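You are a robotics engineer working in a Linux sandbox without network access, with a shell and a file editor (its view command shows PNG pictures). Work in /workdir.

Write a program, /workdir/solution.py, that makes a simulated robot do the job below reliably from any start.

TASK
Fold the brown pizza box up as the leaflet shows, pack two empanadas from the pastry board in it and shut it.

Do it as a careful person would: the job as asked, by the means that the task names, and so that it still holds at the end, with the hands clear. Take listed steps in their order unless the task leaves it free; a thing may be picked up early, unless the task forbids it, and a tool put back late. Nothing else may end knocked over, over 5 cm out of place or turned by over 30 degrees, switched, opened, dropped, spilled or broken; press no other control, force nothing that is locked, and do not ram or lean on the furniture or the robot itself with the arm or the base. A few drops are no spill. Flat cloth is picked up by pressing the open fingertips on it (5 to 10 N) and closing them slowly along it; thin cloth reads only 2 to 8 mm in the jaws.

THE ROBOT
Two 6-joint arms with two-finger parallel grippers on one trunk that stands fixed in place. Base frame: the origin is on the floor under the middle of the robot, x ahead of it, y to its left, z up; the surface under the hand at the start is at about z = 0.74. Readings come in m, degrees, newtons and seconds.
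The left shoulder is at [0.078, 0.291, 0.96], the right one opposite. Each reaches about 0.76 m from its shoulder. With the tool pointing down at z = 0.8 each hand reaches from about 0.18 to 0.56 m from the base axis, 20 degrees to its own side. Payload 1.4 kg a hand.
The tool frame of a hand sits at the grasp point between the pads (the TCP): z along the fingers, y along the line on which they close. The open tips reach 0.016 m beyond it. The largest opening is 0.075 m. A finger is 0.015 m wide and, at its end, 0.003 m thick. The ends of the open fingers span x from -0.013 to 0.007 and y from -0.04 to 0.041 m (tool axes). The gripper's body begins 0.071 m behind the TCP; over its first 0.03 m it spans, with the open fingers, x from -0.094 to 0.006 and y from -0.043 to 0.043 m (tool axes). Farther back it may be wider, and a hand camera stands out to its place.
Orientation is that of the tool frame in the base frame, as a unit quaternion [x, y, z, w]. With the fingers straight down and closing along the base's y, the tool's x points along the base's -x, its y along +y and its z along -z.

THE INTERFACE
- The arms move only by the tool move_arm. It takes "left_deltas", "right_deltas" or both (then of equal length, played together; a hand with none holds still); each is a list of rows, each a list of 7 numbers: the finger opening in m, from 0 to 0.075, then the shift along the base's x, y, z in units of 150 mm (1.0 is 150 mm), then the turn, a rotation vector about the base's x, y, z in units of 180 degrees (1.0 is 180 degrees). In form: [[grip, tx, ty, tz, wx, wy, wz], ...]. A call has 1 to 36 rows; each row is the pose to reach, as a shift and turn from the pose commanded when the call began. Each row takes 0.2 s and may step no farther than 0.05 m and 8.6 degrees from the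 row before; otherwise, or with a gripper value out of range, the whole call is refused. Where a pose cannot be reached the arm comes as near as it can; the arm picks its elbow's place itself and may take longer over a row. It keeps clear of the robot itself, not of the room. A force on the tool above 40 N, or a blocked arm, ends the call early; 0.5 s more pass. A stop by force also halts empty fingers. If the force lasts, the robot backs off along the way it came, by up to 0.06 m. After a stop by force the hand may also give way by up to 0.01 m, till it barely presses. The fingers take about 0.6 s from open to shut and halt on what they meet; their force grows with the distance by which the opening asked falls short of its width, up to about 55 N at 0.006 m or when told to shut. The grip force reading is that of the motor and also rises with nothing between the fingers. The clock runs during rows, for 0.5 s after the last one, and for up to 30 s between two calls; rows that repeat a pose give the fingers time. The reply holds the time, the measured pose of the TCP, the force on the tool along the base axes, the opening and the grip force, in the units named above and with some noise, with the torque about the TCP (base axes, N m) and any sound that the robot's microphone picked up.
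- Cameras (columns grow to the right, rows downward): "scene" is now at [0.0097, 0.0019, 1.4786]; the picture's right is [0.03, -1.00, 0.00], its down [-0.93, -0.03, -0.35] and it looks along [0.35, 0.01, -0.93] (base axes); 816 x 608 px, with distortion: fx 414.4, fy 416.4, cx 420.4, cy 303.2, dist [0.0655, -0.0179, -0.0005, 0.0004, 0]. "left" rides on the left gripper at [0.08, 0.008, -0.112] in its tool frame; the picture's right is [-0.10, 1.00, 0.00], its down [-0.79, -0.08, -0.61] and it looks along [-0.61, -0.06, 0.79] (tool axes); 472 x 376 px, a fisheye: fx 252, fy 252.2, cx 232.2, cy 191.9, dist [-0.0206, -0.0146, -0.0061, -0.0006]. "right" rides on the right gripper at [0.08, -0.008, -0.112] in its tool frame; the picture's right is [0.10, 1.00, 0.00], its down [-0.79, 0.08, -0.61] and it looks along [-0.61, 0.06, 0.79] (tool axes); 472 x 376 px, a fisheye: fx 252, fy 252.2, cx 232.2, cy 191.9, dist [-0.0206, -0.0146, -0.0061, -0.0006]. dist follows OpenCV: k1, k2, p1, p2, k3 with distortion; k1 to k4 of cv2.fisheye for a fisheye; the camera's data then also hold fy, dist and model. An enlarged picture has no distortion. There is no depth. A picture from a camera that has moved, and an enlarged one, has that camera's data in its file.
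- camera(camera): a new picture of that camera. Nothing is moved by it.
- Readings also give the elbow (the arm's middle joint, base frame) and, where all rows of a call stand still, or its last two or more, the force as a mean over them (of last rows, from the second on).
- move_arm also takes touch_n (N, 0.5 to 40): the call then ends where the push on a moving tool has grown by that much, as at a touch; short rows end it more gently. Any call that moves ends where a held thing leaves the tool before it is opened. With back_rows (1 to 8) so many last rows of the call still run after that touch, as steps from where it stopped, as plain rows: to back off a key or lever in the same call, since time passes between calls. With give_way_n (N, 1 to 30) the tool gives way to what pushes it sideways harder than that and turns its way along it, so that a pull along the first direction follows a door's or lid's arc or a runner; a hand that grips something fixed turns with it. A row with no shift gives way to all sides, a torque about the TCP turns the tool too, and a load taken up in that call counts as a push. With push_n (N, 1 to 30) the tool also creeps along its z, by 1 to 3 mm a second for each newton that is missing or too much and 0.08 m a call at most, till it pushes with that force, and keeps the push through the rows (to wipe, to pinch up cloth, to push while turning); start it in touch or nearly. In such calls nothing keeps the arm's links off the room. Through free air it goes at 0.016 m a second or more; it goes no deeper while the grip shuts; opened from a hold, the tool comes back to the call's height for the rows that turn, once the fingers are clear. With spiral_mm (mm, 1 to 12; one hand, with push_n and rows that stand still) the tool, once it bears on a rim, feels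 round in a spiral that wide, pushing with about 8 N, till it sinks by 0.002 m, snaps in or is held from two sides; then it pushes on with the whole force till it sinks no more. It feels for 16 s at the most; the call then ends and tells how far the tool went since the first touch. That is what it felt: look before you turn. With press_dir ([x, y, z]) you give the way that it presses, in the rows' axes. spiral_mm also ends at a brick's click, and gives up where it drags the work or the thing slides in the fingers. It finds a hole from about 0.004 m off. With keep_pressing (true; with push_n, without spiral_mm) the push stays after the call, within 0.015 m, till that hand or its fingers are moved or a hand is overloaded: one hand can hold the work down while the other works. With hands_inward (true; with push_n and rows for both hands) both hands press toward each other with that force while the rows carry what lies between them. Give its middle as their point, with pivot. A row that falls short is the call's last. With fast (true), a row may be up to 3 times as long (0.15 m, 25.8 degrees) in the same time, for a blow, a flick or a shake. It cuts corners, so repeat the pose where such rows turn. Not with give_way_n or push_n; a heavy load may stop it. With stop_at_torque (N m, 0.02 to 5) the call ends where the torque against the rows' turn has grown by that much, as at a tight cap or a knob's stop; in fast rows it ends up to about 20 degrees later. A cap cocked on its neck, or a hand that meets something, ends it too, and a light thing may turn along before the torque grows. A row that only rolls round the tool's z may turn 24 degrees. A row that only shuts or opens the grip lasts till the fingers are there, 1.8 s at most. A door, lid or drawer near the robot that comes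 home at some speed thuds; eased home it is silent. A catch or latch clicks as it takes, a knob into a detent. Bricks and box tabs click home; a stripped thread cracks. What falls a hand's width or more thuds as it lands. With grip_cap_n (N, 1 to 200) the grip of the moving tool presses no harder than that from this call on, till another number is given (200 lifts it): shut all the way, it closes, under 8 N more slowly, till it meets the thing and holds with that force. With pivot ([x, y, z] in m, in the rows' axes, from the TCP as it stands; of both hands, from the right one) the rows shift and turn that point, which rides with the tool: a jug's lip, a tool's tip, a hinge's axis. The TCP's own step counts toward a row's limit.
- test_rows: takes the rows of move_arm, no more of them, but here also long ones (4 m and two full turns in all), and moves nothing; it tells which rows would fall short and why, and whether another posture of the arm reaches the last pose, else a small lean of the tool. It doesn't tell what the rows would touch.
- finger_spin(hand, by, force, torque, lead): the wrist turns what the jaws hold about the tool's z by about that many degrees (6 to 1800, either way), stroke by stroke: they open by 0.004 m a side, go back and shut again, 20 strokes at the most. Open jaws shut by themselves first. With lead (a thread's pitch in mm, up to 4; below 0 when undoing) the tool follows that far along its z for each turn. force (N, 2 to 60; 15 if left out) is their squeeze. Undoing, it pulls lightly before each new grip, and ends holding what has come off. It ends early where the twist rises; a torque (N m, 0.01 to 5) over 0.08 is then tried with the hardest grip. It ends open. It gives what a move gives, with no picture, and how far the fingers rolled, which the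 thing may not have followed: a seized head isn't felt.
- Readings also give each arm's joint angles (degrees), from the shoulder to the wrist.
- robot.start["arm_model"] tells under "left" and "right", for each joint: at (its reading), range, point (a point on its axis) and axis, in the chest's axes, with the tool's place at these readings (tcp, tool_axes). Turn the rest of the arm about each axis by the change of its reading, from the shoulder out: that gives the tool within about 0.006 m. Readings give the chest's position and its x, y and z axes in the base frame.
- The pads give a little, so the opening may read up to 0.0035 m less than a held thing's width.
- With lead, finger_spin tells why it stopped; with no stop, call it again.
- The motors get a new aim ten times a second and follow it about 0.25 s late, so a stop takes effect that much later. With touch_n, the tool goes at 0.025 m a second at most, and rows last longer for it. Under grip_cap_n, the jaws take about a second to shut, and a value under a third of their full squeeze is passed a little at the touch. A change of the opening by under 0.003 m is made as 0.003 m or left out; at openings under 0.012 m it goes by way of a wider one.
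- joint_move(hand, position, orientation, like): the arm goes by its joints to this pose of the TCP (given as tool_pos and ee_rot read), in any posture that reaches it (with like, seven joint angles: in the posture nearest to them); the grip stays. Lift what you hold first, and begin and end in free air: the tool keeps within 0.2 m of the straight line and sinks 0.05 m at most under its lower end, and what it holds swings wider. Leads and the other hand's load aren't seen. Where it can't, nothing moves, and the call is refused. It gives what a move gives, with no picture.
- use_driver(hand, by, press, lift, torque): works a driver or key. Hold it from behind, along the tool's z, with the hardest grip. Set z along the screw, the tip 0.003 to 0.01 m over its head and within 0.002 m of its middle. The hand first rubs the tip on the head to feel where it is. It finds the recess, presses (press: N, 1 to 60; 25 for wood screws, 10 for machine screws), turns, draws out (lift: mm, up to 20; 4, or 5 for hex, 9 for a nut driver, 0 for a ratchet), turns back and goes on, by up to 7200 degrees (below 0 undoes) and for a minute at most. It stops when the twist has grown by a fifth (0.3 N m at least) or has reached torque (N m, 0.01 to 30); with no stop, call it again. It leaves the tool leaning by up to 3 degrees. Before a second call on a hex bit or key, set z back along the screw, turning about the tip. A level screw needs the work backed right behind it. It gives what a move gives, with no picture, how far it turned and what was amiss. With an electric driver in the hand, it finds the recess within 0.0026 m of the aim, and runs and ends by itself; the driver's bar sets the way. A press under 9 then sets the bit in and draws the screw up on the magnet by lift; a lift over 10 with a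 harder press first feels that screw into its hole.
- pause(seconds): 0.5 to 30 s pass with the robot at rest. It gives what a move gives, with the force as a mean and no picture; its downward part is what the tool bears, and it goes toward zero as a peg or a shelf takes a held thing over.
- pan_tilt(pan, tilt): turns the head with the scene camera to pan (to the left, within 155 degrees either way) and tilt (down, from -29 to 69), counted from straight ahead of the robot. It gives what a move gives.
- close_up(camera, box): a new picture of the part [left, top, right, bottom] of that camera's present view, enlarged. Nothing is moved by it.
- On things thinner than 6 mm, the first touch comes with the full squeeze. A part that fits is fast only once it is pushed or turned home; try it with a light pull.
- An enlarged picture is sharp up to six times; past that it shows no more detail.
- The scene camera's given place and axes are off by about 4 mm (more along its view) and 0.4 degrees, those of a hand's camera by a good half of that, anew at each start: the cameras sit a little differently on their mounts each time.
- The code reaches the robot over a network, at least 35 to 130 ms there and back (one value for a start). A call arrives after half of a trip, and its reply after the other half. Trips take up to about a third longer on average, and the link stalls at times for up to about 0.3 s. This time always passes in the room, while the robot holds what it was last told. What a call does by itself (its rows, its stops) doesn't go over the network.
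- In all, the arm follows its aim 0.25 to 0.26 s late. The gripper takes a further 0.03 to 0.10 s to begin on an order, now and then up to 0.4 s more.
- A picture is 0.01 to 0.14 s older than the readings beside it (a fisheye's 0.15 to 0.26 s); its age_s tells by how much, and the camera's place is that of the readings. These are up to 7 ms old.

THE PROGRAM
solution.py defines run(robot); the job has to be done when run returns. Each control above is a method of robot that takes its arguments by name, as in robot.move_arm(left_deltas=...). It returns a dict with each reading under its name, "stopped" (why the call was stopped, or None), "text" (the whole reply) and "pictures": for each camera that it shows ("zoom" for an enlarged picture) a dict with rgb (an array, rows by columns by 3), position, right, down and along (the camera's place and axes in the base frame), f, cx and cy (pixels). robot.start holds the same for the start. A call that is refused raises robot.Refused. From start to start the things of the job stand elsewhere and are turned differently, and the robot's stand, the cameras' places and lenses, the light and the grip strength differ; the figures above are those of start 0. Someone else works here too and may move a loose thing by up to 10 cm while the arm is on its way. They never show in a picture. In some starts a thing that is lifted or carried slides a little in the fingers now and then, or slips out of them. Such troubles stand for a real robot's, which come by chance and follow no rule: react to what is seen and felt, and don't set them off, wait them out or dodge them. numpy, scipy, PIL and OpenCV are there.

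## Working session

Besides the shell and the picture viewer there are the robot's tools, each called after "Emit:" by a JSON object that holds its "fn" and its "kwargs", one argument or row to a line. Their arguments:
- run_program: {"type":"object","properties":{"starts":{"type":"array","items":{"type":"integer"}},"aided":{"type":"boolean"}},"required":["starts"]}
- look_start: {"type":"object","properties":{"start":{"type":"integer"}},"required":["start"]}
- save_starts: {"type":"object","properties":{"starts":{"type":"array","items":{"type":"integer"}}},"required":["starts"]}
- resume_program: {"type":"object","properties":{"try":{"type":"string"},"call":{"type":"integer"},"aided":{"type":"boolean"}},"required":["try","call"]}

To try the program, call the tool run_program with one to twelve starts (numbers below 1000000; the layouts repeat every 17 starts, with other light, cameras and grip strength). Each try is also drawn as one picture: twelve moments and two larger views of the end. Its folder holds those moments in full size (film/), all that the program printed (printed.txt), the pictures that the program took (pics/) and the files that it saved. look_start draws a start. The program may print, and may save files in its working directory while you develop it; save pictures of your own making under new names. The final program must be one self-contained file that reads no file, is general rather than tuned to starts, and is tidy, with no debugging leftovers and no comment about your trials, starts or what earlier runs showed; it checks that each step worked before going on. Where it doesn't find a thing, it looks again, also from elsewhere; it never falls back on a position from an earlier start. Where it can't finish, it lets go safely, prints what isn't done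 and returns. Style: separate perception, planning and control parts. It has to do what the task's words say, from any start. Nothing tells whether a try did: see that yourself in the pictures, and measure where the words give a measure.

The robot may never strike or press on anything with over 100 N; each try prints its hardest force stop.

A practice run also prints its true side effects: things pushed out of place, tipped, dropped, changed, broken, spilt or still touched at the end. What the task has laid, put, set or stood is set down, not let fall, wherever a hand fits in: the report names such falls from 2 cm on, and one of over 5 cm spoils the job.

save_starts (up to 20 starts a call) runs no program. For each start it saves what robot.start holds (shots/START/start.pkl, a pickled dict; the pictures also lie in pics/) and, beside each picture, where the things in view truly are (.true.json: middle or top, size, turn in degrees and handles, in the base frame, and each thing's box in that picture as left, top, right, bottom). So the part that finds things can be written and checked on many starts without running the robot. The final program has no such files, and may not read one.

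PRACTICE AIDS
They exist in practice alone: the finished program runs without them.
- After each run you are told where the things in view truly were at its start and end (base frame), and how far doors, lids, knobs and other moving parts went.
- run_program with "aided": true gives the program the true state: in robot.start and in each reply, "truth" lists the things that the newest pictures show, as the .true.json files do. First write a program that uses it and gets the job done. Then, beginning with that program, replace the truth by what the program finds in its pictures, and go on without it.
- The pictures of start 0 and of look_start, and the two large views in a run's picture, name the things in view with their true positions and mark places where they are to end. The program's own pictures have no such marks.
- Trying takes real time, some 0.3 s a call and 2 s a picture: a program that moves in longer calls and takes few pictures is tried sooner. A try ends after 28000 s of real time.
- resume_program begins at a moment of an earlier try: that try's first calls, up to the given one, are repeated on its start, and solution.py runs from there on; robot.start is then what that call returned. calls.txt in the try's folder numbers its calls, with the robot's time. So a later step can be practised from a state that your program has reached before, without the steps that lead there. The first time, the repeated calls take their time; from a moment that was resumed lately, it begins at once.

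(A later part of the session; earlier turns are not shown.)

```bash
cd /workdir; grep -n "^class \|^def " src/e_strokes.py; sed -n '/^class FrontWall/,/^class RaiseLid/p' src/e_strokes.py
```

```text
7:def leaning(lean):
12:class Stroke:
69:class Peer(Stroke):
76:class Hold(Stroke):
91:class Drag(Stroke):
151:class Tow(Stroke):
169:class FlapStroke(Stroke):
192:class Pinch(FlapStroke):
222:class FirstLift(Pinch):
256:class Curl(Pinch):
313:class Sweep(FlapStroke):
391:class EarFold(Stroke):
424:class Straighten(FlapStroke):
440:class FrontWall(Stroke):
574:class RaiseLid(Stroke):
603:class Carrying(Stroke):
614:class Place(Carrying):
634:class Fetch(Carrying):
684:class Rake(Fetch):
706:class LidPush(Stroke):
762:class Tuck(Stroke):
class FrontWall(Stroke):
    """Rolls the front wall up and the inner wall over it, and presses its tabs into their slots."""

    touches = ("front wall", "wall top", "inner wall")
    INNER = np.array([0, 1])
    MIDDLE = -73        # of the finished wall
    SPAN = 91           # from the floor's crease to the free edge
    GRIP = 16           # how high the fingertips pinch the doubled wall

    def on(self, v, z, opening=0, force=(0, 0), rows=0):
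        return self.at((0, v, z), opening, self.INNER, (0, *force), rows)

    def astride(self, z, opening, rows=0):
        return self.at((0, self.MIDDLE, z), opening, rows=rows)

    def pinching(self, z, rows, press=0, roll=0, opening=10, torque=0):
        """Rolled, the inner fingertip takes the inner wall's foot out to the slots and down."""
        return self.at((0, self.MIDDLE + 5, z), opening + 0.5 * roll, self.INNER, (0, -1.5, -press), rows, (0, roll), SHUT,
                       torque=(-torque, 0, 0))

    def under_edge(self, angle, inward, onward, under):
        c, s = cos_sin(angle)
        return self.on(-HALF_V - self.SPAN * c, self.SPAN * s - under, 0,
                       (inward * c + onward * s, onward * c - inward * s), 2)

    def behind(self, wall, push, opening=0, roll=0, up=0, off=0, rows=3):
        """The outer finger behind the top of a wall that leans out."""
        c, s = cos_sin(wall)
        return self.at((0, -HALF_V - WALL * c - 2 - off, WALL * s + up), opening, -self.INNER, (0, push, 0), rows, (0, roll))

    def over(self, angle, opening, force, pull=0, radius=31):
        """The inner finger on the inner wall, which is curled by `angle`; a pull bends the wall's top first."""
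        (c, s), (half_c, half_s) = cos_sin(angle), cos_sin(angle / 2)
        v, z = WALL_TOP * half_s + radius * s - 3 * c, WALL + WALL_TOP * half_c + radius * c + 2 * s
        return self.on(v - HALF_V, z + CARD / 2, opening, (force * c + pull * s, pull * c - force * s), 3)

    def edge(self):
        return self.box.local(self.box.corners()["inner wall"][2:].mean(0))[1:]

    def keys(self):
        wall, *curls = (self.box.angles[name] for name in self.touches)
        v = min(self.box.local(self.box.corners()[name])[:, 1].min() for name in self.touches) - 15
        first = ([self.on(v, 0), self.over(0, 0, 4)] if wall + sum(curls) < 60
                 else [self.behind(angle, 4, 40, -26, -11) for angle in (wall, 90)])
        return [self.on(v, max(85, self.edge()[1] + 25)), *first, self.over(105, 52, 5), self.astride(14, 34),
                self.pinching(self.GRIP, 0, 18, 17, torque=900), self.astride(90, WIDEST)]

    def run(self, bot):
        clicks, (wall, *curls) = bot.clicks, (self.box.angles[name] for name in self.touches)
        if wall + sum(curls) < 60:
            self.raise_by_edge(bot)
            self.roll_over(bot, 0)
        elif wall < 80 or sum(curls) < 160:
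            self.raise_again(bot, wall, sum(curls))
        else:
            self.go(bot, self.astride(70, 46), self.astride(14, 46))
        for _ in range(2):
            self.seat_tabs(bot)
            if bot.clicks < clicks + 2:
                self.drag_down(bot, clicks + 2)
            if bot.clicks > clicks:
                break
        self.go(bot, self.astride(20, 44, 3), self.astride(90, 44))

    def raise_by_edge(self, bot):
        v, z = self.edge()
        reached, z = np.degrees(atan2(z, -HALF_V - v)), max(z - 12, 0)
        self.go(bot, self.on(v - 14, z + 9))
        bot.settle(self.hand, 1)
        self.go(bot, self.on(v - 14, z, 0, (0, -1.5), 3), self.on(v - 3, z, 0, (2.5, -1.5), 3),
                self.on(v - 3, z, 0, (5 if reached < 15 else 2, 0), 3))
        if reached < 15 and self.where(bot)[1] > v + 15:
            raise Setback("the fingers slid over the edge")
        for part in (((10, 5, 1.2, 6), (18, 5, 1.2, 6), (27, 4, 1.2, 6)), ((38, 3, 1.6, 7), (50, 2, 1.6, 9))):
            if part[-1][0] > reached + 3:
                self.go(bot, *(self.under_edge(*row) for row in part if row[0] > reached + 3))
                if self.where(bot)[1] > 9 - HALF_V - self.SPAN * cos_sin(part[-1][0])[0]:
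                    raise Setback("the fingers slipped off the wall")
        self.go(bot, *(self.under_edge(angle, 1, 2, 12) for angle in (62, 74, 86)))

    def raise_again(self, bot, wall, curl):
        """An inner wall that is well curled gives no hold: one finger raises the wall, then the other comes down."""
        hand = (40, -26, -11) if curl > 70 else (0, 0, 0)
        start = self.behind(wall, 0, *hand, off=12 + max(0, 42 * cos_sin(wall + curl)[0]), rows=0)
        self.go(bot, replace(start, tcp=start.tcp + 45 * Z), start)
        if curl > 70:
            self.go(bot, *(self.behind(angle, 4, *hand) for angle in np.linspace(wall, 90, 4)))
            self.go(bot, self.behind(90, 3.5, 31, -12, -13, rows=5), self.behind(90, 2, 30, 0, -19, rows=5))
            self.roll_over(bot, 125)
        else:
            self.go(bot, *(self.behind(angle, 3, up=(angle - wall) / 6) for angle in np.linspace(wall, 90, 4)))
            self.go(bot, self.over(curl + 10, 0, 3, 1, 12), self.over(curl + 25, 10, 3.4, 0.8, 22))
            self.roll_over(bot, curl + 30)

    def roll_over(self, bot, curl):
        """A wall that leans in swings the ears under the inner wall; easing it outward lets them back."""
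        for row in ((20, 0, 3.5), (45, 20, 3.4, 0.2, 28), (68, 40, 3.7, -0.5, 28), (78, 46, 3.7, -1.5, 26),
                    (90, 52, 4.1, 0.5, 28), (105, 52, 4.4, 1.8, 29), (122, 46, 4.6, 1.3, 31)):
            if row[0] > curl:
                self.go(bot, self.over(*row))
        for pull in (-2.5, -4, None):
            if self.where(bot)[2] < 43:
                break
            if pull is None:
                raise Setback("the inner wall does not go down")
            self.go(bot, self.over(85, 46, 2, pull, 26), self.over(105, 46, 4.4, pull / 2, 28), self.over(122, 46, 4.6))
        self.go(bot, self.over(140, 36, 4.7, 0.7, 33), self.over(160, 26, 4, 0, 35))

    def seat_tabs(self, bot):
        """The grip is eased before the hand rolls back, or it would draw the tabs out again."""
        z, arm = self.GRIP, bot.arms[self.hand]
        for cap in (30, 45):
            self.go(bot, self.pinching(z, 3, -1, opening=14), self.pinching(z, 5, -1), cap=cap)
            if arm.opening < 10.5:
                break
        if arm.opening < 5:
            raise Setback("the wall is not between the fingers")
        for roll, press in ((5, 3), (9, 12), (13, 18), (17, 18), (17, 6)):
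            self.go(bot, self.pinching(z, 3, press, roll, torque=900))
        self.go(bot, self.pinching(z, 4, 3, 12), cap=6)
        self.go(bot, self.astride(z, 20, 5), self.astride(z, 34, 4))

    def drag_down(self, bot, clicks):
        """Lets the pinching fingers slide down the doubled wall."""
        self.go(bot, self.astride(27, 24), speed=40)
        self.go(bot, self.pinching(27, 8), cap=12)
        for force in (10, 17, 23):
            self.go(bot, self.pinching(18, 4, force))
            if bot.clicks >= clicks:
                break
        z = self.where(bot)[2]
        self.go(bot, self.pinching(z, 3), self.astride(z, 30, 4), cap=12)


class RaiseLid(Stroke):
```

```bash
cd /workdir; sed -n '1,90p' src/e_strokes.py; sed -n '/^class FrontWall/,/^class RaiseLid/p' src_084/e_strokes.py | sed -n '/def pinching/,/def under_edge/p;/def run/,/def raise_by_edge/p;/def seat_tabs/,$p'
```

```text
# ---------------------------------------------------------------------------------------
# Control: the strokes of one hand
# ---------------------------------------------------------------------------------------

def leaning(lean):
    """The rotation that leans an upright thing's top toward (u, v) by so many degrees."""
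    return from_rotvec(np.radians([-lean[1], lean[0], 0]))


class Stroke:
    """What one hand does, held with its camera at a bearing from u and its top leaning toward (u, v).

    `keys` are the poses by which the planner judges it; the hand is brought to `hover` before `run`.
    """

    touches = ()        # the panels that the fingers may meet above their tips
    at_food = False
    clearance = 0.8     # from the other panels

    def __init__(self, hand, box, camera, lean, cost, **details):
        self.hand, self.box, self.camera, self.lean, self.cost = hand, box, camera, np.array(lean, float), cost
        self.__dict__.update(details)

    @property
    def stance(self):
        return type(self), self.hand, round(self.camera / 20), *np.round(self.lean / 8)

    def hover(self):
        return self.keys()[0]

    def axes(self, tilt=(0, 0)):
        return self.box.axes @ leaning(tilt) @ leaning(self.lean) @ turn(Z, self.camera - 180) @ DOWN

    def tip(self, axes, opening, finger):
        """From the TCP to the end of the finger that lies toward `finger` (u, v), or to between the two."""
        side = 0 if finger is None else np.sign(self.box.axes[:, :2] @ finger @ axes[:, 1])
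        return axes @ (TIP + side * opening / 2 * Y)

    def at(self, place, opening=0.0, finger=None, force=(0, 0, 0), rows=0, tilt=(0, 0), grip=None, folds=None,
           torque=(0, 0, 0)):
        """The aim that has that fingertip at a place on the box and pushing with `force`."""
        axes = self.axes(tilt)
        tip, force = self.tip(axes, opening, finger), self.box.axes @ force
        return Aim(self.box.point(place) - tip, axes, opening if grip is None else grip,
                   np.r_[force, cross(tip, force) + self.box.axes @ torque], rows, folds and self.box.folded(folds))

    def bearable(self, bot, wanted):
        """As much of that downward press as the hand, which already presses a little, can keep up."""
        arm = bot.arms[self.hand]
        return np.clip(LASTING_FORCE - arm.force - arm.aim.wrench[2], wanted - 6, wanted)

    def where(self, bot, finger=None):
        arm = bot.arms[self.hand]
        pose = arm.pose
        return self.box.local(pose.tcp + self.tip(pose.axes, arm.opening, finger))

    def go(self, bot, *aims, **options):
        kept = bot.move({self.hand: aims}, **options)
        note_move(bot, self)
        return kept

    def rise(self, bot, by, **options):
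        arm = bot.arms[self.hand]
        self.go(bot, Aim(arm.aim.tcp + arm.headroom(by) * Z, arm.aim.axes, arm.aim.opening), **options)


class Peer(Stroke):
    """Holds the hand's camera over a place."""

    def keys(self):
        return [self.at(self.place, WIDEST)]


class Hold(Stroke):
    """Presses the box down at a spot with the shut fingers."""

    clearance = 4

    def hover(self):
        return self.at((*self.spot, 80))

    def keys(self):
        return [self.at((*self.spot, CARD), force=(0, 0, -self.force), rows=3)]

    def run(self, bot):
        self.go(bot, self.at((*self.spot, 11)), self.at((*self.spot, CARD), rows=2), *self.keys())


    def pinching(self, z, rows, press=0, roll=0, opening=10):
        """Rolled, the inner fingertip takes the inner wall's foot out to the slots and down."""
        return self.at((0, self.MIDDLE + 5, z), opening + 0.5 * roll, self.INNER, (0, -1.5, -press), rows, (0, roll), SHUT,
                       torque=(-180 * min(roll, 5), 0, 0))

    def under_edge(self, angle, inward, onward, under):
    def run(self, bot):
        clicks = bot.clicks
        if self.rolled < 245:
            (self.raise_by_edge if self.rolled < 40 else self.raise_by_top)(bot)
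            self.roll_over(bot)
        else:
            self.go(bot, self.astride(14, 46))
        for _ in range(2):
            self.seat_tabs(bot)
            if bot.clicks < clicks + 2:
                self.drag_down(bot, clicks + 2)
            if bot.clicks > clicks:
                return self.level_top(bot)
        self.go(bot, self.astride(20, WIDEST, 5), self.astride(90, WIDEST))

    def raise_by_edge(self, bot):
    def seat_tabs(self, bot):
        for cap in (30, 45):
            self.go(bot, self.pinching(14, 3, -1, opening=14), self.pinching(14, 5, -1), cap=cap)
            if bot.arms[self.hand].opening < 10.5:
                break
        if bot.arms[self.hand].opening < 5:
            raise Setback("the wall is not between the fingers")
        for roll, press in ((5, 3), (9, 12), (13, 18)):
            self.go(bot, self.pinching(14, 3, press, roll))
        self.go(bot, self.pinching(14, 4, 8, 5), self.pinching(14, 4))
        self.go(bot, self.astride(14, 16, 5), self.astride(14, 34, 4))

    def drag_down(self, bot, clicks):
        """Lets the pinching fingers slide down the doubled wall."""
        self.go(bot, self.astride(27, 24), speed=40)
        self.go(bot, self.pinching(27, 8), cap=12)
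        for force in (10, 17, 23):
            self.go(bot, self.pinching(18, 4, force))
            if bot.clicks >= clicks:
                break
        z = self.where(bot)[2]
        self.go(bot, self.pinching(z, 3), self.astride(z, 30, 4), cap=12)

    def level_top(self, bot):
        self.go(bot, self.astride(62, 30, 5), self.on(-72, 60, rows=5), cap=NO_CAP)
        bot.settle(self.hand, 2)
        self.go(bot, *(self.on(-72, 47, 0, (0, -force), 4) for force in (4, 10, 15)))
        self.go(bot, self.on(-72, 48, rows=3), self.on(-72, 85))


class RaiseLid(Stroke):
```

```bash
cd /workdir; cat src/d_control.py
```

```text
# ---------------------------------------------------------------------------------------
# Control: soft arms that follow aims
# ---------------------------------------------------------------------------------------

SHUT = -1.0         # as an opening: squeeze
NO_WRENCH = np.zeros(6)
NO_CAP = 200
LASTING_FORCE = 30      # if it reads more for a while, the robot may ease off by itself


@dataclass
class Aim:
    """A pose for a hand, the force and torque it is to exert there, and the rows it may take."""

    tcp: np.ndarray
    axes: np.ndarray
    opening: float = 0.0
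    wrench: np.ndarray = field(default_factory=NO_WRENCH.copy)
    rows: int = 0           # 0: as many as the distance needs
    box: Box = None         # the box's state at that moment, where it differs from the stroke's start


def easing(rows):
    """Shares of a way, one for each row, that end gently."""
    return np.r_[np.arange(1, rows), rows - np.array([0.45, 0.12, 0])] / rows


class Arm:
    """Knows where a hand really is, and commands beyond an aim by what the joints will lag.

    `goal` is the wanted (joint angles, opening, wrench); `sense` is the way each joint last turned.
    """

    STIFFNESS = 1000.0 * np.array([80, 80, 80, 10, 10, 10])     # N mm for each radian
    FRICTION = np.radians([0.42, 0, 0, 0.6, 0.9, 0.95])
    FRICTION_BY_LOAD = np.radians([0, 0.17, 0.19, 0.5, 0.5, 0])
    SAG = np.radians([0, 0.1, 0.15, 0.1, 0, 0])
    FLEX = np.radians([0.055, 0.055, 0.055, 0.13, 0.13, 0.13])  # for each N m
    PLAY = np.radians([0.2, 0.22, 0.17, 0.2, 0.2, 0.5])
    PLAY_TORQUE = np.array([0.5, 0.7, 0.7, 0.2, 0.2, 0.1])

    def __init__(self, hand, start):
        self.hand = hand
        self.motor_chain = Chain(start, hand)       # as the robot reads itself
        self.chain = copy.copy(self.motor_chain)    # as calibrated
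        self.offsets, self.mount = np.zeros(6), np.zeros(6)
        self.sense, self.learned_friction = np.zeros(6), np.zeros((2, 6))
        self.read(start)
        self.accept_pose(min(self.opening, WIDEST))

    def read(self, reply):
        self.read_tcp = 1000 * np.array(reply[self.hand + "_tool_pos"])
        self.read_axes = Rotation.from_quat(reply[self.hand + "_ee_rot"]).as_matrix()
        self.read_joints = self.motor_chain.joints(self.read_tcp, self.read_axes)
        self.opening = 1000 * reply[self.hand + "_opening"]
        self.force = norm(reply[self.hand + "_contact_force"])

    def accept_pose(self, opening):
        """After a stop the robot counts its commands from the pose that it reads."""
        self.commanded = (self.read_tcp, self.read_axes, opening)
        q = self.read_joints + self.offsets
        self.goal = (q + self.give(q, NO_WRENCH), opening, NO_WRENCH)

    def give(self, q, wrench):
        """How far flex and the gears' play take the joints beyond what their motors read."""
        linkage = self.chain.linkage(q)
        torques = 1.05 * linkage.loads() - linkage.torques(wrench) / 1000
        return self.FLEX * torques + self.PLAY * np.tanh(torques / self.PLAY_TORQUE - 1.5 * self.sense)

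    @property
    def joints(self):
        q = self.read_joints + self.offsets
        return q + self.give(q, self.goal[2])

    @property
    def pose(self):
        return self.chain.linkage(self.joints)

    @property
    def aim(self):
        linkage = self.chain.linkage(self.goal[0])
        return Aim(linkage.tcp, linkage.axes, *self.goal[1:])

    @property
    def shape(self):
        return Shape(self.pose, self.opening)

    def slack(self, q):
        """How many degrees the joints are from their limits; the nearly straight elbow counts for less."""
        room = (self.chain.limits + self.offsets[:, None] - q[:, None]) * (-1, 1)
        room[2, 0] /= 3.5
        return np.degrees(room.min())

    def allows(self, q, margin):
        return self.slack(q) > margin

    def headroom(self, wanted):
        """How much of that height the hand can rise straight up from its aim."""
        aim = self.aim
        while wanted > 0 and not self.allows(self.chain.joints(aim.tcp + wanted * Z, aim.axes), 2):
            wanted -= 5
        return max(wanted, 0)

    def pushing(self, q, wrench):
        """The joint angles to command so that the hand, held back at q, exerts the wrench."""
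        return q + self.chain.linkage(q).torques(wrench) / self.STIFFNESS if wrench.any() else q

    def shapes(self, q, opening, wrench=NO_WRENCH):
        """The arm as it really is, and as the robot takes it to be when it checks a command against itself."""
        return (Shape(self.chain.linkage(q), opening),
                Shape(self.motor_chain.linkage(self.pushing(q, wrench) - self.offsets), opening))

    def camera_motion(self):
        """The rigid motion from where the robot reads the hand's camera to where it really is."""
        pose = self.pose
        rotation = pose.axes @ from_rotvec(self.mount[3:]) @ self.read_axes.T
        return rotation, pose.tcp + pose.axes @ self.mount[:3] - rotation @ self.read_tcp

    def calibrate(self, sightings, touches):
        """Fits the joints' offsets, the arm's foot and the camera's mount; False if the data disagree.

        A sighting is (joint angles, TCP, axes) as the camera tells them; a touch is (joint angles, height).
        """
        spread = np.r_[[0.04] * 6, [2.5] * 3, [0.004] * 3, 6, 6, 3]

        def misfits(x):
            found = []
            for q, tcp, axes in sightings:
                pose = self.motor_chain.linkage(q + x[:6])
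                found += [tcp - pose.tcp - pose.axes @ x[6:9] - x[12:],
                          170 * to_rotvec(axes @ (pose.axes @ from_rotvec(x[9:12])).T)]
            for q, height in touches:
                pose = self.motor_chain.linkage(q + x[:6])
                found.append([2 * (height - (pose.tcp + pose.axes @ TIP)[2] - x[14])])
            return np.concatenate(found)

        x = least_squares(lambda x: np.r_[misfits(x), 0.7 * x / spread], np.zeros(15), x_scale=spread,
                          loss="soft_l1", f_scale=2).x
        errors = np.linalg.norm(misfits(x)[:6 * len(sightings)].reshape(-1, 6), axis=1)
        note(self.hand, "offsets", np.degrees(x[:6]), "mount", x[6:9], "foot", x[12:], "misfits", errors, misfits(x)[6 * len(sightings):] / 2)
        if errors.max() > 9:
            del sightings[errors.argmax()]
            return len(sightings) >= 4 and self.calibrate(sightings, touches)
        self.goal = (self.goal[0] + x[:6] - self.offsets, *self.goal[1:])
        self.offsets, self.mount, self.chain.base = x[:6], x[6:12], self.motor_chain.base + x[12:]
        return True

    def path(self, aims, speed, spin):
        """Goals for each row along straight lines through the aims."""
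        goals, a, margin = [], self.aim, min(1.5, self.slack(self.goal[0]) - 0.3)
        for b in aims:
            rotation = to_rotvec(b.axes @ a.axes.T)
            length, angle = norm(b.tcp - a.tcp), np.degrees(norm(rotation))
            rows = b.rows or max(1, int(np.ceil(5 * max(length / speed, angle / spin) - 1e-6)))
            gentle = b is aims[-1] and not b.rows and max(length / 8, angle / 1.7) > rows
            for t in easing(rows) if gentle else np.arange(1, rows + 1) / rows:
                q = self.chain.joints(a.tcp + t * (b.tcp - a.tcp), from_rotvec(t * rotation) @ a.axes)
                if not self.allows(q, margin):
                    raise NoWay(f"the {self.hand} hand cannot reach")
                opening = b.opening if SHUT in (a.opening, b.opening) else a.opening + t * (b.opening - a.opening)
                goals.append((q, opening, a.wrench + t * (b.wrench - a.wrench)))
            a = b
        return goals

    def command(self, goal):
        """Makes this the goal; returns the (TCP, axes, opening) to ask of the robot for it."""
        q, opening, wrench = goal
        self.sense = np.clip(self.sense + (q - self.goal[0]) / np.radians(0.05), -1, 1)
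        self.goal = goal
        friction = (self.FRICTION + self.FRICTION_BY_LOAD * np.abs(self.chain.linkage(q).loads())
                    + np.where(self.sense > 0, *self.learned_friction))
        asked = self.motor_chain.linkage(self.pushing(q, wrench) - self.offsets - self.give(q, wrench) - self.SAG
                                         + friction * self.sense)
        return asked.tcp, asked.axes, float(np.clip(opening, 0, WIDEST))

    def learn(self):
        """Corrects the friction terms by what the free hand falls short; False if it is on its aim."""
        pose, aim = self.pose, self.aim
        if norm(pose.tcp - aim.tcp) < 1.2 and norm(to_rotvec(pose.axes @ aim.axes.T)) < 0.012:
            return False
        for j, error in enumerate(self.goal[0] - self.joints):
            least = np.radians((0.08, 0.08, 0.1, 0.15, 0.15, 0.3)[j])
            if abs(error) > least:
                if abs(self.sense[j]) == 1:
                    terms = self.learned_friction[int(self.sense[j] < 0)]
                    terms[j] = np.clip(terms[j] + 0.8 * error * self.sense[j], -0.012, 0.02)
                if error * self.sense[j] > 0 or abs(error) > 2 * least:
                    self.sense[j] = np.sign(error)
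        return True


class Bot:
    """Both arms, and the line to the robot."""

    def __init__(self, robot):
        self.robot = robot
        self.arms = {hand: Arm(hand, robot.start) for hand in HANDS}
        self.clicks = 0
        self.astray = set()     # the hands whose command is only roughly known

    def call(self, name, **arguments):
        try:
            reply = getattr(self.robot, name)(**arguments)
        except self.robot.Refused as refusal:
            raise NoWay(f"{name} was refused: {refusal}") from refusal
        if "left_tool_pos" in reply:
            for arm in self.arms.values():
                arm.read(reply)
        self.clicks += sum(line.count("click") for line in reply["text"].splitlines() if line.startswith("heard"))
        return reply

    def move(self, aims, speed=150, spin=25, cap=None):
        """Takes each hand through its aims. False if something slipped from the fingers on the way."""
        return self.play({hand: self.arms[hand].path(aims[hand], speed, spin) for hand in aims}, cap)

    def play(self, paths, cap=None):
        before = {hand: (arm.goal, arm.sense) for hand, arm in self.arms.items()}
        commands = self._commands(paths)
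        for first in range(0, len(next(iter(commands.values()))), 36):
            batch = {hand: poses[first:first + 36] for hand, poses in commands.items()}
            arguments = {f"{hand}_deltas": self._rows(hand, poses) for hand, poses in batch.items()}
            try:
                verdict = self.call("test_rows", **arguments)["text"]
                if "short" in verdict:
                    raise NoWay(verdict)
                reply = self.call("move_arm", **arguments, **({"grip_cap_n": cap} if cap else {}))
            except NoWay:
                for hand in paths:
                    arm = self.arms[hand]
                    arm.goal, arm.sense = before[hand] if first == 0 else ((arm.joints, *arm.goal[1:]), arm.sense)
                raise
            if reply["stopped"] or "short" in reply["text"]:
                return self._stopped(reply["stopped"], paths)
            for hand, poses in batch.items():
                self.arms[hand].commanded = poses[-1]
        self._check_presses(paths)
        return True

    def settle(self, hand, rounds=3):
        arm = self.arms[hand]
        for _ in range(rounds):
            if arm.learn():
                self.play({hand: [arm.goal] * 2})

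    def pin_down(self, hand):
        """Gives a hand in free air its command outright, if that is in doubt."""
        arm = self.arms[hand]
        tcp, axes, _ = arm.commanded
        if hand in self.astray or norm(arm.pose.tcp - arm.aim.tcp) > 18:
            note("PIN", hand, arm.pose.tcp - arm.aim.tcp)
            with suppress(NoWay):
                self.call("joint_move", hand=hand, position=(tcp / 1000).tolist(),
                          orientation=Rotation.from_matrix(axes).as_quat().tolist())
                self.astray.discard(hand)

    def _commands(self, paths):
        """The poses to ask for, as many for each hand, in steps that the robot accepts."""
        commands = {hand: [self.arms[hand].commanded] for hand in paths}
        for row in range(max(map(len, paths.values()))):
            steps = {hand: (commands[hand][-1], self.arms[hand].command(path[min(row, len(path) - 1)]))
                     for hand, path in paths.items()}
            turns = {hand: to_rotvec(b[1] @ a[1].T) for hand, (a, b) in steps.items()}
            parts = 1 + int(max(max(norm(b[0] - a[0]) / 48, np.degrees(norm(turns[hand])) / 8.3)
                                for hand, (a, b) in steps.items()))
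            for hand, (a, b) in steps.items():
                commands[hand] += [(a[0] + t * (b[0] - a[0]), from_rotvec(t * turns[hand]) @ a[1], b[2])
                                   for t in np.arange(1, parts + 1) / parts]
        return {hand: poses[1:] for hand, poses in commands.items()}

    def _rows(self, hand, poses):
        tcp, axes, _ = self.arms[hand].commanded
        return [[opening / 1000, *((p - tcp) / 150).tolist(), *(to_rotvec(r @ axes.T) / np.pi).tolist()]
                for p, r, opening in poses]

    def _check_presses(self, hands):
        hard = [hand for hand in hands if self.arms[hand].force > LASTING_FORCE + 1]
        if hard:
            note("hard", [self.arms[hand].force for hand in hard])
            self.call("pause", seconds=0.5)
            eased = [hand for hand in hard if self.arms[hand].force < LASTING_FORCE / 2]
            if eased:
                self._stopped(None, eased)

    def _stopped(self, reason, paths):
        """A stop makes both hands' commands their measured poses; a row that falls short, only its own."""
        note("STOP", reason)
        pressing = {hand: [arm.goal] * 3 for hand, arm in self.arms.items()
                    if hand not in paths and arm.goal[2].any()}
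        for hand in HANDS if reason else paths:
            self.arms[hand].accept_pose(np.clip(self.arms[hand].opening, 0, WIDEST))
            self.astray.add(hand)
        if "held thing" not in (reason or ""):
            raise Setback(reason or "an arm did not follow")
        if pressing:
            self.play(pressing)
        return False
```

```bash
cd /workdir; cat dev/fw.py; python3 dev/fw.py '093*' | cut -c1-220 | tail -50
```

```text
import sys,re,glob
for f in sorted(glob.glob(f'/workdir/runs/{sys.argv[1]}/log.txt')):
    ang={}; line=None
    for l in open(f):
        for k,v in re.findall(r' (W|WT|IW)=(-?\d+)',l.split('TRUE')[-1]): ang[k]=v
        if 'strokes (FrontWall' in l: line=[f.split('/')[3][-2:],l.split()[0],re.sub(r'[ .]+',' ',l.split('FrontWall')[1].split(')')[0].strip())]
        elif line and 'FrontWall' in l and 'tip' in l:
            t,g,F=[list(map(float,x.split())) for x in re.findall(r'\[([^\]]*)\]',l)[:3]]
            line.append(f"{t[1]-g[1]:+.0f},{t[2]-g[2]:+.0f}={ang.get('W',0)}/{ang.get('WT',0)}/{ang.get('IW',0)}")
        elif line and 'click' in l: line.append('CLICK%d'%l.count('click'))
        elif line and ('LOOK' in l or 'SETBACK' in l): print(' '.join(line[:3]+line[4:int(sys.argv[2])]), 'SB' if 'SETB' in l else ''); line=NoneTraceback (most recent call last):
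  File "/workdir/dev/fw.py", line 11, in <module>
    elif line and ('LOOK' in l or 'SETBACK' in l): print(' '.join(line[:3]+line[4:int(sys.argv[2])]), 'SB' if 'SETB' in l else ''); line=None
                                                                                      ~~~~~~~~^^^
IndexError: list index out of range
```

```bash
cd /workdir; sed -n '/^class CloseFront/,/^class BendFlap/p' src/g_job.py; sed -n '/^class Step/,/^class RaiseSide/p' src/g_job.py; cat src/f_planning.py
```

```text
class CloseFront(Step):
    what, tries, headroom = "fold the front wall over and click its tabs in", 10, 110
    result = {"front wall": 89.5, "wall top": 87, "inner wall": 92.5, "near side": 89.5, "far side": 89.5,
              **{f"{side} {end} ear": 88 for side in SIDES for end in ("front", "back")}}
    watch = {"front wall": (0, 95), "wall top": (0, 100), "inner wall": (0, 115)}
    stages = ({}, {"inner wall": 10})

    def done(self, job):
        return job.bot.clicks > 0 and job.box.angles["front wall"] > 80 and self.progress(job.box) > 245

    def choose(self, job):
        """How far a wall that stands up is curled shows only from behind it."""
        wall = job.box.angles["front wall"]
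        if self.progress(job.box) > 40 and wall < 80:
            job.park()
            if job.peer("left", 90, (0, 20, 90), (0, 10)):
                job.box = job.glance("left", {**self.watch, "front wall": (max(wall - 8, 0), wall + 8)})
        return super().choose(job)

    def teams(self, box):
        if self.progress(box) < (15 if self.upset else 4.5) and self.carried.count(FirstLift) < 2:
            return pinches(FirstLift, box, "inner wall", (0, -15))
        rolls = [FrontWall("right", box, *stance) for stance in level_stances((180,), (12, 0, 25))]
        return [(rolls, holders("left", box, [(0, 50), (0, 35), (0, 95)], 22))]


class BendFlap(Step):
class Step:
    """A part of the job: when it is done, which strokes may do it, and what they should leave.

    `teams` gives alternatives; each is a list of strokes for the working hand, and maybe one for the other.
    """

    tries, needed = 4, True
    result = {}         # the creases as the step should leave them
    watch = {}          # the creases to measure after each attempt, with their least and most angle
    stages = ({},)      # the states in which it calls for different strokes
    headroom = 80       # how high a hand has to rise to be clear of the box

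    def __init__(self):
        self.upset = False      # the last attempt was broken off
        self.chosen = ()        # its strokes
        self.carried = []       # the kinds of stroke that were carried through since the last setback
        self.failed = []        # the stances of attempts that came to nothing

    def weigh(self, strokes):
        for stroke in strokes:
            stroke.cost += self.failed.count(stroke.stance)
        return strokes

    def choose(self, job):
        return job.planner.choose([list(map(self.weigh, team)) for team in self.teams(job.box)])

    def perform(self, job, stroke, holder=None):
        if holder:
            job.bring(holder)
            holder.run(job.bot)
        job.bring(stroke)
        stroke.run(job.bot)
        self.review(job, stroke)

    def review(self, job, stroke):
        job.park(stroke.hand, box=job.box.folded(self.result))
        job.look(self.watch, self.result)

    def progress(self, box):
        return sum(box.angles[name] for name in self.watch)


def pinches(kind, box, panel, asides=(0,)):
    along_u = PANELS[panel].outward[0] == 0
    cameras = {"left": (180,) if along_u else (90, 270), "right": (180,) if along_u else (270, 90)}
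    usual = "right" if panel == "inner wall" else "left"
    return [([kind(hand, box, camera, lean, cost + i / 4 + (hand != usual) / 2, panel=panel, aside=aside)
              for hand in HANDS for i, aside in enumerate(asides)
              for camera, lean, cost in level_stances(cameras[hand], (0, 10, -8, 20))],)]


class RaiseSide(Step):


# ---------------------------------------------------------------------------------------
# Planning: how to hold the hands, how to get them there, and where the box has to lie
# ---------------------------------------------------------------------------------------

def stances(cameras, leans_u, leans_v):
    """All (camera, lean, cost); the first value of each list is the best one."""
    return [(camera, (u, v), abs(camera - cameras[0]) / 60 + np.hypot(u - leans_u[0], v - leans_v[0]) / 20)
            for camera in cameras for u in leans_u for v in leans_v if np.hypot(u, v) <= 46]


def level_stances(cameras, leans):
    """Stances that keep both fingertips at one height: they lean toward the camera's side, or away."""
    return [(camera, lean * np.array(cos_sin(camera)), 0.3 * i + abs(lean - leans[0]) / 15)
            for i, camera in enumerate(cameras) for lean in leans]


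def holders(hand, box, spots, force):
    sign = 1 if hand == "left" else -1
    cameras = (135, 90, 180, 240) if hand == "left" else (230, 120, 180, 270, 320)
    return [Hold(hand, box, camera, lean, cost + 0.3 * i, spot=spot, force=force) for i, spot in enumerate(spots)
            for camera, lean, cost in stances(cameras, (0, -20, 15), (10 * sign, 25 * sign))]


class Planner:
    """`spare` is 1 when planning ahead, for a box that may yet end up a little off, and else 0."""

    IDEAL = np.array([385, 90, 8])
    PLACES = np.array(list(itertools.product(range(250, 500, 15), range(-30, 241, 30), range(-25, 56, 10))))
    PARK = {"left": (260, 450, 980), "right": (260, -450, 980)}

    def __init__(self, arms):
        self.arms, self.surroundings = arms, None

    def shapes(self, stroke, spare):
        """The arm at each of the stroke's keys, as it will be and as it is commanded; None if one won't do."""
        arm, keys = self.arms[stroke.hand], stroke.keys()
        aims, postures = [stroke.hover(), *keys] if type(stroke).hover is not Stroke.hover else keys, []
        for aim in aims:
            q = arm.chain.joints(aim.tcp, aim.axes)
            postures.append(q)
            if not (arm.allows(q, 4 + 2 * spare) and arm.allows(arm.pushing(q, aim.wrench), 2 + 2 * spare)):
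                return None
        shapes = []
        for aim, q in zip(aims, postures):
            shape, asked = both = arm.shapes(q, aim.opening, aim.wrench)
            if (min(shape.shelf_gap + 8, asked.shelf_gap) < 8 * spare
                    or not self.surroundings.clear_of(shape.hand, 8 + 6 * spare, stroke.at_food)
                    or not self.surroundings.on_table(shape.hand, 5 * spare)
                    or (aim.box or stroke.box).distance(shape.above_tips, stroke.touches) < stroke.clearance):
                return None
            shapes.append(both)
        return shapes[-len(keys):]

    def choose(self, teams, spare=0):
        """The cheapest strokes, one for each role of a team, that reach and keep clear of everything."""
        shapes = lru_cache(None)(lambda stroke: self.shapes(stroke, spare))
        teams = [team for team in teams if all(any(map(shapes, role)) for role in team)]
        choices = sorted((strokes for team in teams for strokes in itertools.product(*team)),
                         key=lambda strokes: sum(stroke.cost for stroke in strokes))
        best, widest = None, 10 + 4 * spare
        for strokes in itertools.islice((strokes for strokes in choices if all(map(shapes, strokes))), 400):
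            if len(strokes) == 1:
                return strokes
            first, second = map(shapes, strokes)
            gap = np.inf
            for a, b in reversed(list(itertools.zip_longest(first, second, fillvalue=second[-1]))):
                gap = min(gap, *(p.gap(q) for p, q in zip(a, b)))
                if gap < widest:
                    break
            if gap >= 18:
                return strokes
            if gap > widest:
                best, widest = strokes, gap
        return best

    def route(self, hand, aim, box):
        """Goals that take a hand, which is already clear of the box, to an aim."""
        arm, still = self.arms[hand], self.arms[other(hand)]
        still = still.shapes(*still.goal)
        start, end = arm.goal[0], arm.chain.joints(aim.tcp, aim.axes)
        if not arm.allows(end, 1.5):
            raise NoWay(f"the {hand} hand cannot reach")

        def moved(q, up=0, swing=0):
            linkage = arm.chain.linkage(q + swing * np.radians(25 if hand == "left" else -25) * np.eye(6)[0])
            return np.clip(arm.chain.joints(linkage.tcp + up * Z, linkage.axes), *(arm.chain.limits + [0.1, -0.1]).T
                           + arm.offsets)

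        def room(q):
            shape, asked = arm.shapes(q, max(aim.opening, arm.opening))
            return np.array([min(shape.gap(still[0]), asked.gap(still[1])) - 20, box.distance(shape.hand) - 15,
                             min(shape.shelf_gap + 8, asked.shelf_gap),
                             shape.hand[:, 2].min() - box.origin[2] - 55,
                             0 if self.surroundings is None or self.surroundings.clear_of(shape.hand, 8) else -20])

        middle, needed, best = (start + end) / 2, np.minimum(np.minimum(room(start), room(end)), 0), (-np.inf, None)
        for vias in ([], [moved(middle, 70)], [moved(end, 60)], [moved(start, 80), moved(end, 80)], [moved(end, 0, 1)],
                     [moved(start, 0, 1), moved(end, 0, 1)], [moved(start, 80, 1), moved(end, 80, 1)],
                     [moved(start, 150), moved(end, 150)], [moved(start, 150, 1), moved(end, 150)]):
            path = []
            for a, b in zip([start, *vias], [*vias, end]):
                length = norm(arm.chain.linkage(b).tcp - arm.chain.linkage(a).tcp)
                rows = 1 + int(max(length / 36, np.abs(b - a).max() / 0.11))
                path += [a + t * (b - a) for t in (easing(rows) if b is end else np.arange(1, rows + 1) / rows)]
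            best = max(best, (min((room(q) - needed).min() for q in path), path), key=lambda pair: pair[0])
            if best[0] > -3:
                break
        note("route", hand, round(best[0]), len(best[1])) if best[0] <= -3 else None
        if best[0] < -10:
            raise NoWay(f"no free way for the {hand} hand")
        return [(q, aim.opening, NO_WRENCH) for q in best[1]]

    def lies_free(self, box, margin, overhang=0):
        """Whether the box's floor is on the known table, and all of the box clear of other things."""
        corners = box.corners()
        rim = np.vstack([np.linspace(c, np.roll(c, 1, 0), 8).reshape(-1, 3) for c in corners.values()])
        return (self.surroundings.on_table(corners["floor"], margin - overhang)
                and self.surroundings.clear_of(rim, margin))

    def way(self, box, goal):
        """The strokes that move the box to the goal."""
        (x, y, yaw), (goal_x, goal_y, goal_yaw) = box.place, goal.place
        for via in ([], [box.placed(goal_x, goal_y, yaw)], [box.placed(x, y, goal_yaw)], [box.placed(x, goal_y, yaw)]):
            way = [box, *via, goal]
            if all(self.lies_free(box.placed(*a.place + t * (b.place - a.place)), 0, overhang=25)
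                   for a, b in zip(way, way[1:]) for t in (0.25, 0.5, 0.75, 1)):
                strokes = self.choose(self.movers(box, way[1:]))
                if strokes:
                    return strokes
        return None

    def movers(self, box, way):
        """A wall that stands is a handle; else two hands press on panels that lie flat."""
        tows = []
        if box.angles["inner wall"] > 80:
            tows += [Tow("right", box, *stance, way=way, spot=(0, FrontWall.MIDDLE), touches=FrontWall.touches)
                     for stance in level_stances((180,), (10, 0, 22, 32))]
        for side, sign in SIDES.items():
            sag = 90 - box.angles[side + " side"]
            if sag < 22:
                tows += [Tow(hand, box, camera, lean + (sign * sag, 0), cost + 1, way=way,
                             spot=(sign * (HALF_U + 0.4 * sag), 0), touches=(side + " side",))
                         for hand, cameras in zip(HANDS, ((90, 270), (270, 90)))
                         for camera, lean, cost in level_stances(cameras, (0, 12, 25, -10))]
        teams = [(tows,)]
        for i, spots in enumerate([(98, -98), (160, -30), (35, -98), (200, 20)]):
            if (spots[0] < HALF_V or box.angles["back wall"] < 6) and (spots[1] > -HALF_V or box.angles["front wall"] < 6):
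                teams.append([[Drag(hand, box, camera, lean, cost + 3 + i / 3, way=way, spot=(0, v), partner=(0, partner),
                                    shoulder=self.arms[hand].chain.base)
                               for camera, lean, cost in stances(180 - sign * np.array([90, 45, 0]), (0, 15),
                                                                 sign * np.array([15, 30]))]
                              for hand, sign, v, partner in zip(HANDS, (1, -1), spots, spots[::-1])])
        return teams

    def relocation(self, box, needs):
        """The strokes that bring the box to where the longest run of the coming needs can be met.

        A need is a function that gives the teams for a box, and the creases' angles at that time.
        """
        weights = np.array([1, 0.7, 2.5])
        costs = (np.linalg.norm((self.PLACES - self.IDEAL) * weights, axis=1)
                 + 0.4 * np.linalg.norm((self.PLACES - box.place) * weights, axis=1))
        for spare in (1, 0):
            best, most, patience = None, 0, 120
            for place in self.PLACES[np.argsort(costs)]:
                goal = box.placed(*place)

                def met(index):
                    teams, angles = needs[index]
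                    state = goal.folded(angles)
                    return self.lies_free(state, 8 + 6 * spare) and self.choose(teams(state), spare)

                if not self.lies_free(goal, 8):
                    continue
                strokes = all(map(met, range(most, -1, -1))) and self.way(box, goal)
                if strokes:
                    best, most = strokes, next((i for i in range(most + 1, len(needs)) if not met(i)), len(needs))
                patience -= bool(best)
                if most == len(needs) or not patience:
                    break
            if best:
                note("relocation", best, best[0].way[-1].place, "spare", spare, "serves", most, "of", len(needs))
                return best
        return None
```

```bash
cd /workdir; cat dev/hooks.py | head -90; grep -n "FrontWall\|click\|SETB\|STOP" runs/093_start51/log.txt | cut -c1-230 | head -60
```

```text
# ================================ DEV HOOKS ================================
import pickle as _pickle, time as _time, os as _os, traceback as _tb
np.set_printoptions(precision=1, suppress=True, linewidth=200)
DEV = dict(truth=False, stop=None, resume=None, views=True)
DEV.update(DEV_OPTIONS)
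_S = dict(n=0, clock=0.0, truth={}, tbox=None, cpu=_time.process_time(), things=[], offset=None)
_NAMES = {"left side": "near side", "right side": "far side", "left front ear": "near front ear", "right front ear": "far front ear",
          "left back ear": "near back ear", "right back ear": "far back ear", "left lid wing": "near wing", "right lid wing": "far wing",
          "lid flap": "flap"}
_SHORT = {"near side": "NS", "far side": "FS", "near front ear": "NFE", "far front ear": "FFE", "near back ear": "NBE", "far back ear": "FBE",
          "near wing": "NW", "far wing": "FW", "flap": "FL", "front wall": "W", "wall top": "WT", "inner wall": "IW", "back wall": "BW", "lid": "L"}


def note(*a):
    with open("log.txt", "a") as f:
        print(_S["n"], f"{_S['clock']:.0f}s", " ".join(map(str, a)).replace("array", "").replace("np.float64", ""), file=f)


def _take_truth(reply):
    _S["clock"] = reply.get("clock", _S["clock"])
    fresh = {}
    for t in reply.get("truth", []) or []:
        name = t["name"].replace("brown pizza box", "").strip()
        if t["name"] == "brown pizza box":
            _S["tbox"] = np.array([1000 * t["centre"][0], 1000 * t["centre"][1], t["yaw"], t.get("tilt", 0)])
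        elif "now" in t and t["name"].startswith("brown pizza box"):
            fresh[_NAMES.get(name, name)] = t["now"]
    if reply.get("truth"):
        _S["truth"].update(fresh)
        _S["fresh"] = fresh
        _S["things"] = [t for t in reply["truth"] if not t["name"].startswith("brown pizza box")]


_call = Bot.call


def _dev_call(self, name, **arguments):
    cpu = _time.process_time() - _S["cpu"]
    if cpu > 4:
        note(f"cpu {cpu:.1f}")
    reply = _call(self, name, **arguments)
    _S["n"] += 1
    _take_truth(reply)
    for line in reply["text"].splitlines():
        if line.startswith("heard") or "short" in line:
            note("TEXT", line[:200])
    _S["cpu"] = _time.process_time()
    return reply


Bot.call = _dev_call


def _angles(angles):
    return " ".join(f"{_SHORT[k]}={v:.0f}" for k, v in sorted(angles.items()) if k in _SHORT and abs(v) > 0.45)


def _place():
    return "" if _S["tbox"] is None else f"|{_S['tbox'][0]:.0f},{_S['tbox'][1]:.0f},{_S['tbox'][2]:.0f}" + (f" tilt{_S['tbox'][3]}" if _S["tbox"][3] else "")


def note_move(bot, stroke):
    arm = bot.arms[stroke.hand]
    aim, pose = arm.aim, arm.pose
    note("  ", type(stroke).__name__, stroke.hand[0], "tip", stroke.box.local(pose.tcp + pose.axes @ TIP), "goal",
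         np.round(stroke.box.local(aim.tcp + aim.axes @ TIP)).astype(int), "F", np.round(aim.wrench[:3] @ stroke.box.axes).astype(int),
         f"R{arm.force:.0f} o{arm.opening:.0f}" + (f" roll{np.degrees(np.arcsin(-pose.axes[:, 2] @ stroke.box.axes[:, 1])):.0f}" if isinstance(stroke, FrontWall) else ""), _angles({k: v for k, v in _S.get("fresh", {}).items() if abs(v - _S.get("shown", {}).get(k, 0)) > 0.6}), _place())
    _S["shown"] = {**_S.get("shown", {}), **{k: v for k, v in _S.get("fresh", {}).items() if abs(v - _S.get("shown", {}).get(k, 0)) > 0.6}}


class _Pickler(_pickle.Pickler):
    def persistent_id(self, obj):
        if isinstance(obj, type) and globals().get(obj.__name__) is obj:
            return obj.__name__
        if obj is not None and obj is _S.get("robot"):
            return "ROBOT"


class _Unpickler(_pickle.Unpickler):
    def persistent_load(self, name):
        return _S.get("robot") if name == "ROBOT" else globals()[name]


def _dump(obj, path):
    with open(path, "wb") as f:
        _Pickler(f, 4).dump(obj)


1:781 1145s STEP fold the front wall over and click its tabs in box [328.6 197.7  28.4] FBE=88 FFE=88 FS=90 W=51 IW=57 NBE=88 NFE=88 NS=90 WT=54 TRUE FBE=72 FFE=88 FS=86 W=52 IW=71 NBE=88 NFE=90 NS=90 WT=35 |329,192,28
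3:786 1149s strokes (FrontWall(right, 180, [-25.   0.]), Hold(left, 135, [15. 25.]))
7:796 1162s    FrontWall r tip [ -0.1 -99.2  35.1] goal [   0 -101   30] F [0 0 0] R5 o40 roll-25 FFE=88 W=51 IW=80 WT=39 |330,192,28
8:798 1166s    FrontWall r tip [ -3.4 -60.7  40.9] goal [  0 -61  41] F [0 4 0] R14 o41 roll-24 FBE=78 FFE=90 W=91 IW=71 WT=35 |330,192,28
9:800 1168s    FrontWall r tip [ -1.2 -63.2  28.3] goal [  0 -63  24] F [0 2 0] R14 o29 roll-0 IW=92 WT=42 |330,192,28
10:802 1170s    FrontWall r tip [ -2.7 -79.4   6.9] goal [  0 -68  14] F [ 0 -4 -1] R5 o27 roll1 FS=88 IW=120 WT=56 |330,192,28
11:804 1172s    FrontWall r tip [ -2.6 -74.3   9.7] goal [  0 -73  16] F [ 0 -2  1] R8 o9 roll0 BW=2 IW=120 WT=60 |330,191,28 tilt2.0
12:806 1173s    FrontWall r tip [ -0.8 -74.4  16. ] goal [  0 -74  17] F [ 0 -2 -3] R12 o9 roll5 BW=4 IW=119 WT=61 |330,191,28 tilt4.0
13:808 1175s    FrontWall r tip [ -1.9 -75.    9.4] goal [  0 -75  17] F [  0  -2 -12] R15 o11 roll7 IW=117 WT=63 |330,191,28
14:810 1177s    FrontWall r tip [ -1.9 -76.1  10.6] goal [  0 -76  18] F [  0  -2 -18] R20 o14 roll11 IW=114 WT=66 |330,191,28
15:812 1178s    FrontWall r tip [ -2.3 -77.1  10.5] goal [  0 -77  19] F [  0  -2 -18] R21 o16 roll14 IW=113 WT=67 |330,191,28
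16:814 1180s    FrontWall r tip [ -2.6 -76.6   9.1] goal [  0 -77  19] F [ 0 -2 -6] R11 o16 roll14  |330,191,28
17:816 1182s    FrontWall r tip [ -2.1 -74.3  18.5] goal [  0 -76  18] F [ 0 -2 -3] R8 o11 roll9 BW=5 FBE=79 IW=119 WT=61 |330,192,28 tilt5.0
18:818 1189s    FrontWall r tip [ -3.4 -65.5  17. ] goal [  0 -73  16] F [0 0 0] R13 o35 roll-2 FFE=89 W=85 IW=94 WT=47 |330,191,28
19:820 1190s    FrontWall r tip [ -3.  -67.8  26.3] goal [  0 -73  27] F [0 0 0] R8 o24 roll-1 BW=3 FS=89 W=87 IW=106 WT=48 |330,191,28 tilt3.0
20:822 1192s    FrontWall r tip [ -2.4 -71.8  28.7] goal [  0 -73  27] F [ 0 -2  0] R3 o11 roll-1 BW=4 FFE=90 W=90 IW=121 WT=54 |330,191,28 tilt4.0
21:824 1194s    FrontWall r tip [ -2.3 -74.9  18.7] goal [  0 -73  18] F [  0  -2 -10] R16 o9 roll-0 WT=59 |330,191,28
22:826 1196s    FrontWall r tip [ -1.8 -75.9  19.1] goal [  0 -73  18] F [  0  -2 -17] R23 o9 roll0 IW=119 WT=60 |330,191,28
23:828 1197s    FrontWall r tip [ -0.3 -76.5   9.3] goal [  0 -73  18] F [  0  -2 -23] R25 o9 roll0 IW=118 WT=62 |330,191,28
24:830 1199s    FrontWall r tip [ -3.9 -80.1   2.5] goal [  0 -73   9] F [0 0 0] R5 o30 roll0 IW=115 WT=60 |330,191,28
25:832 1201s    FrontWall r tip [ -1.4 -75.    9.2] goal [  0 -73  16] F [ 0 -2  1] R8 o9 roll1 BW=3 IW=120 |329,190,27 tilt3.0
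26:834 1202s    FrontWall r tip [  0.6 -75.4  13.6] goal [  0 -74  17] F [ 0 -2 -3] R11 o9 roll5 BW=4 |329,190,27 tilt4.0
27:836 1204s    FrontWall r tip [ -0.7 -76.3   6.9] goal [  0 -75  17] F [  0  -2 -12] R14 o11 roll7 IW=119 WT=60 |330,190,27
28:838 1206s    FrontWall r tip [ -1.5 -77.5   8.3] goal [  0 -76  18] F [  0  -2 -18] R20 o13 roll11  |330,190,27
29:840 1208s    FrontWall r tip [ -1.8 -77.9   9.5] goal [  0 -77  19] F [  0  -2 -18] R21 o15 roll14  |330,190,27
30:842 1209s    FrontWall r tip [ -1.6 -78.    8.7] goal [  0 -77  19] F [ 0 -2 -6] R14 o16 roll14  |330,190,27 tilt1.0
31:844 1211s    FrontWall r tip [ -1.3 -76.3  15.1] goal [  0 -76  18] F [ 0 -2 -3] R13 o12 roll10 BW=3 |329,190,27 tilt3.0
32:846 1213s    FrontWall r tip [ -2.7 -66.8  16.6] goal [  0 -73  16] F [0 0 0] R10 o34 roll-1 FFE=89 W=85 IW=95 WT=47 |330,190,27
33:848 1215s    FrontWall r tip [ -2.  -68.   26.2] goal [  0 -73  27] F [0 0 0] R5 o24 roll-1 BW=4 W=88 IW=108 |329,190,27 tilt4.0
34:850 1217s    FrontWall r tip [ -1.9 -72.7  26.1] goal [  0 -73  27] F [ 0 -2  0] R3 o10 roll-0 FFE=90 W=91 IW=122 WT=54 |329,190,27 tilt4.0
35:852 1218s    FrontWall r tip [ -2.1 -75.8  15.1] goal [  0 -73  18] F [  0  -2 -10] R14 o9 roll0 IW=120 WT=60 |330,190,27
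36:854 1220s    FrontWall r tip [ -1.4 -76.6   6.5] goal [  0 -73  18] F [  0  -2 -17] R18 o9 roll0 IW=119 WT=61 |330,190,27
37:856 1221s    FrontWall r tip [ -1.1 -77.3   8. ] goal [  0 -73  18] F [  0  -2 -23] R25 o9 roll1  |330,190,27
38:858 1223s    FrontWall r tip [ -5.3 -82.4   2.3] goal [  0 -73   8] F [0 0 0] R6 o30 roll1 IW=118 |330,190,27
39:860 1226s    FrontWall r tip [ -0.2 -74.1  91.5] goal [  0 -73  90] F [0 0 0] R4 o44 roll-1 FBE=82 FFE=88 W=52 IW=71 NFE=89 WT=35 |330,190,27
41:867 1235s GAVE UP could not fold the front wall over and click its tabs in
```

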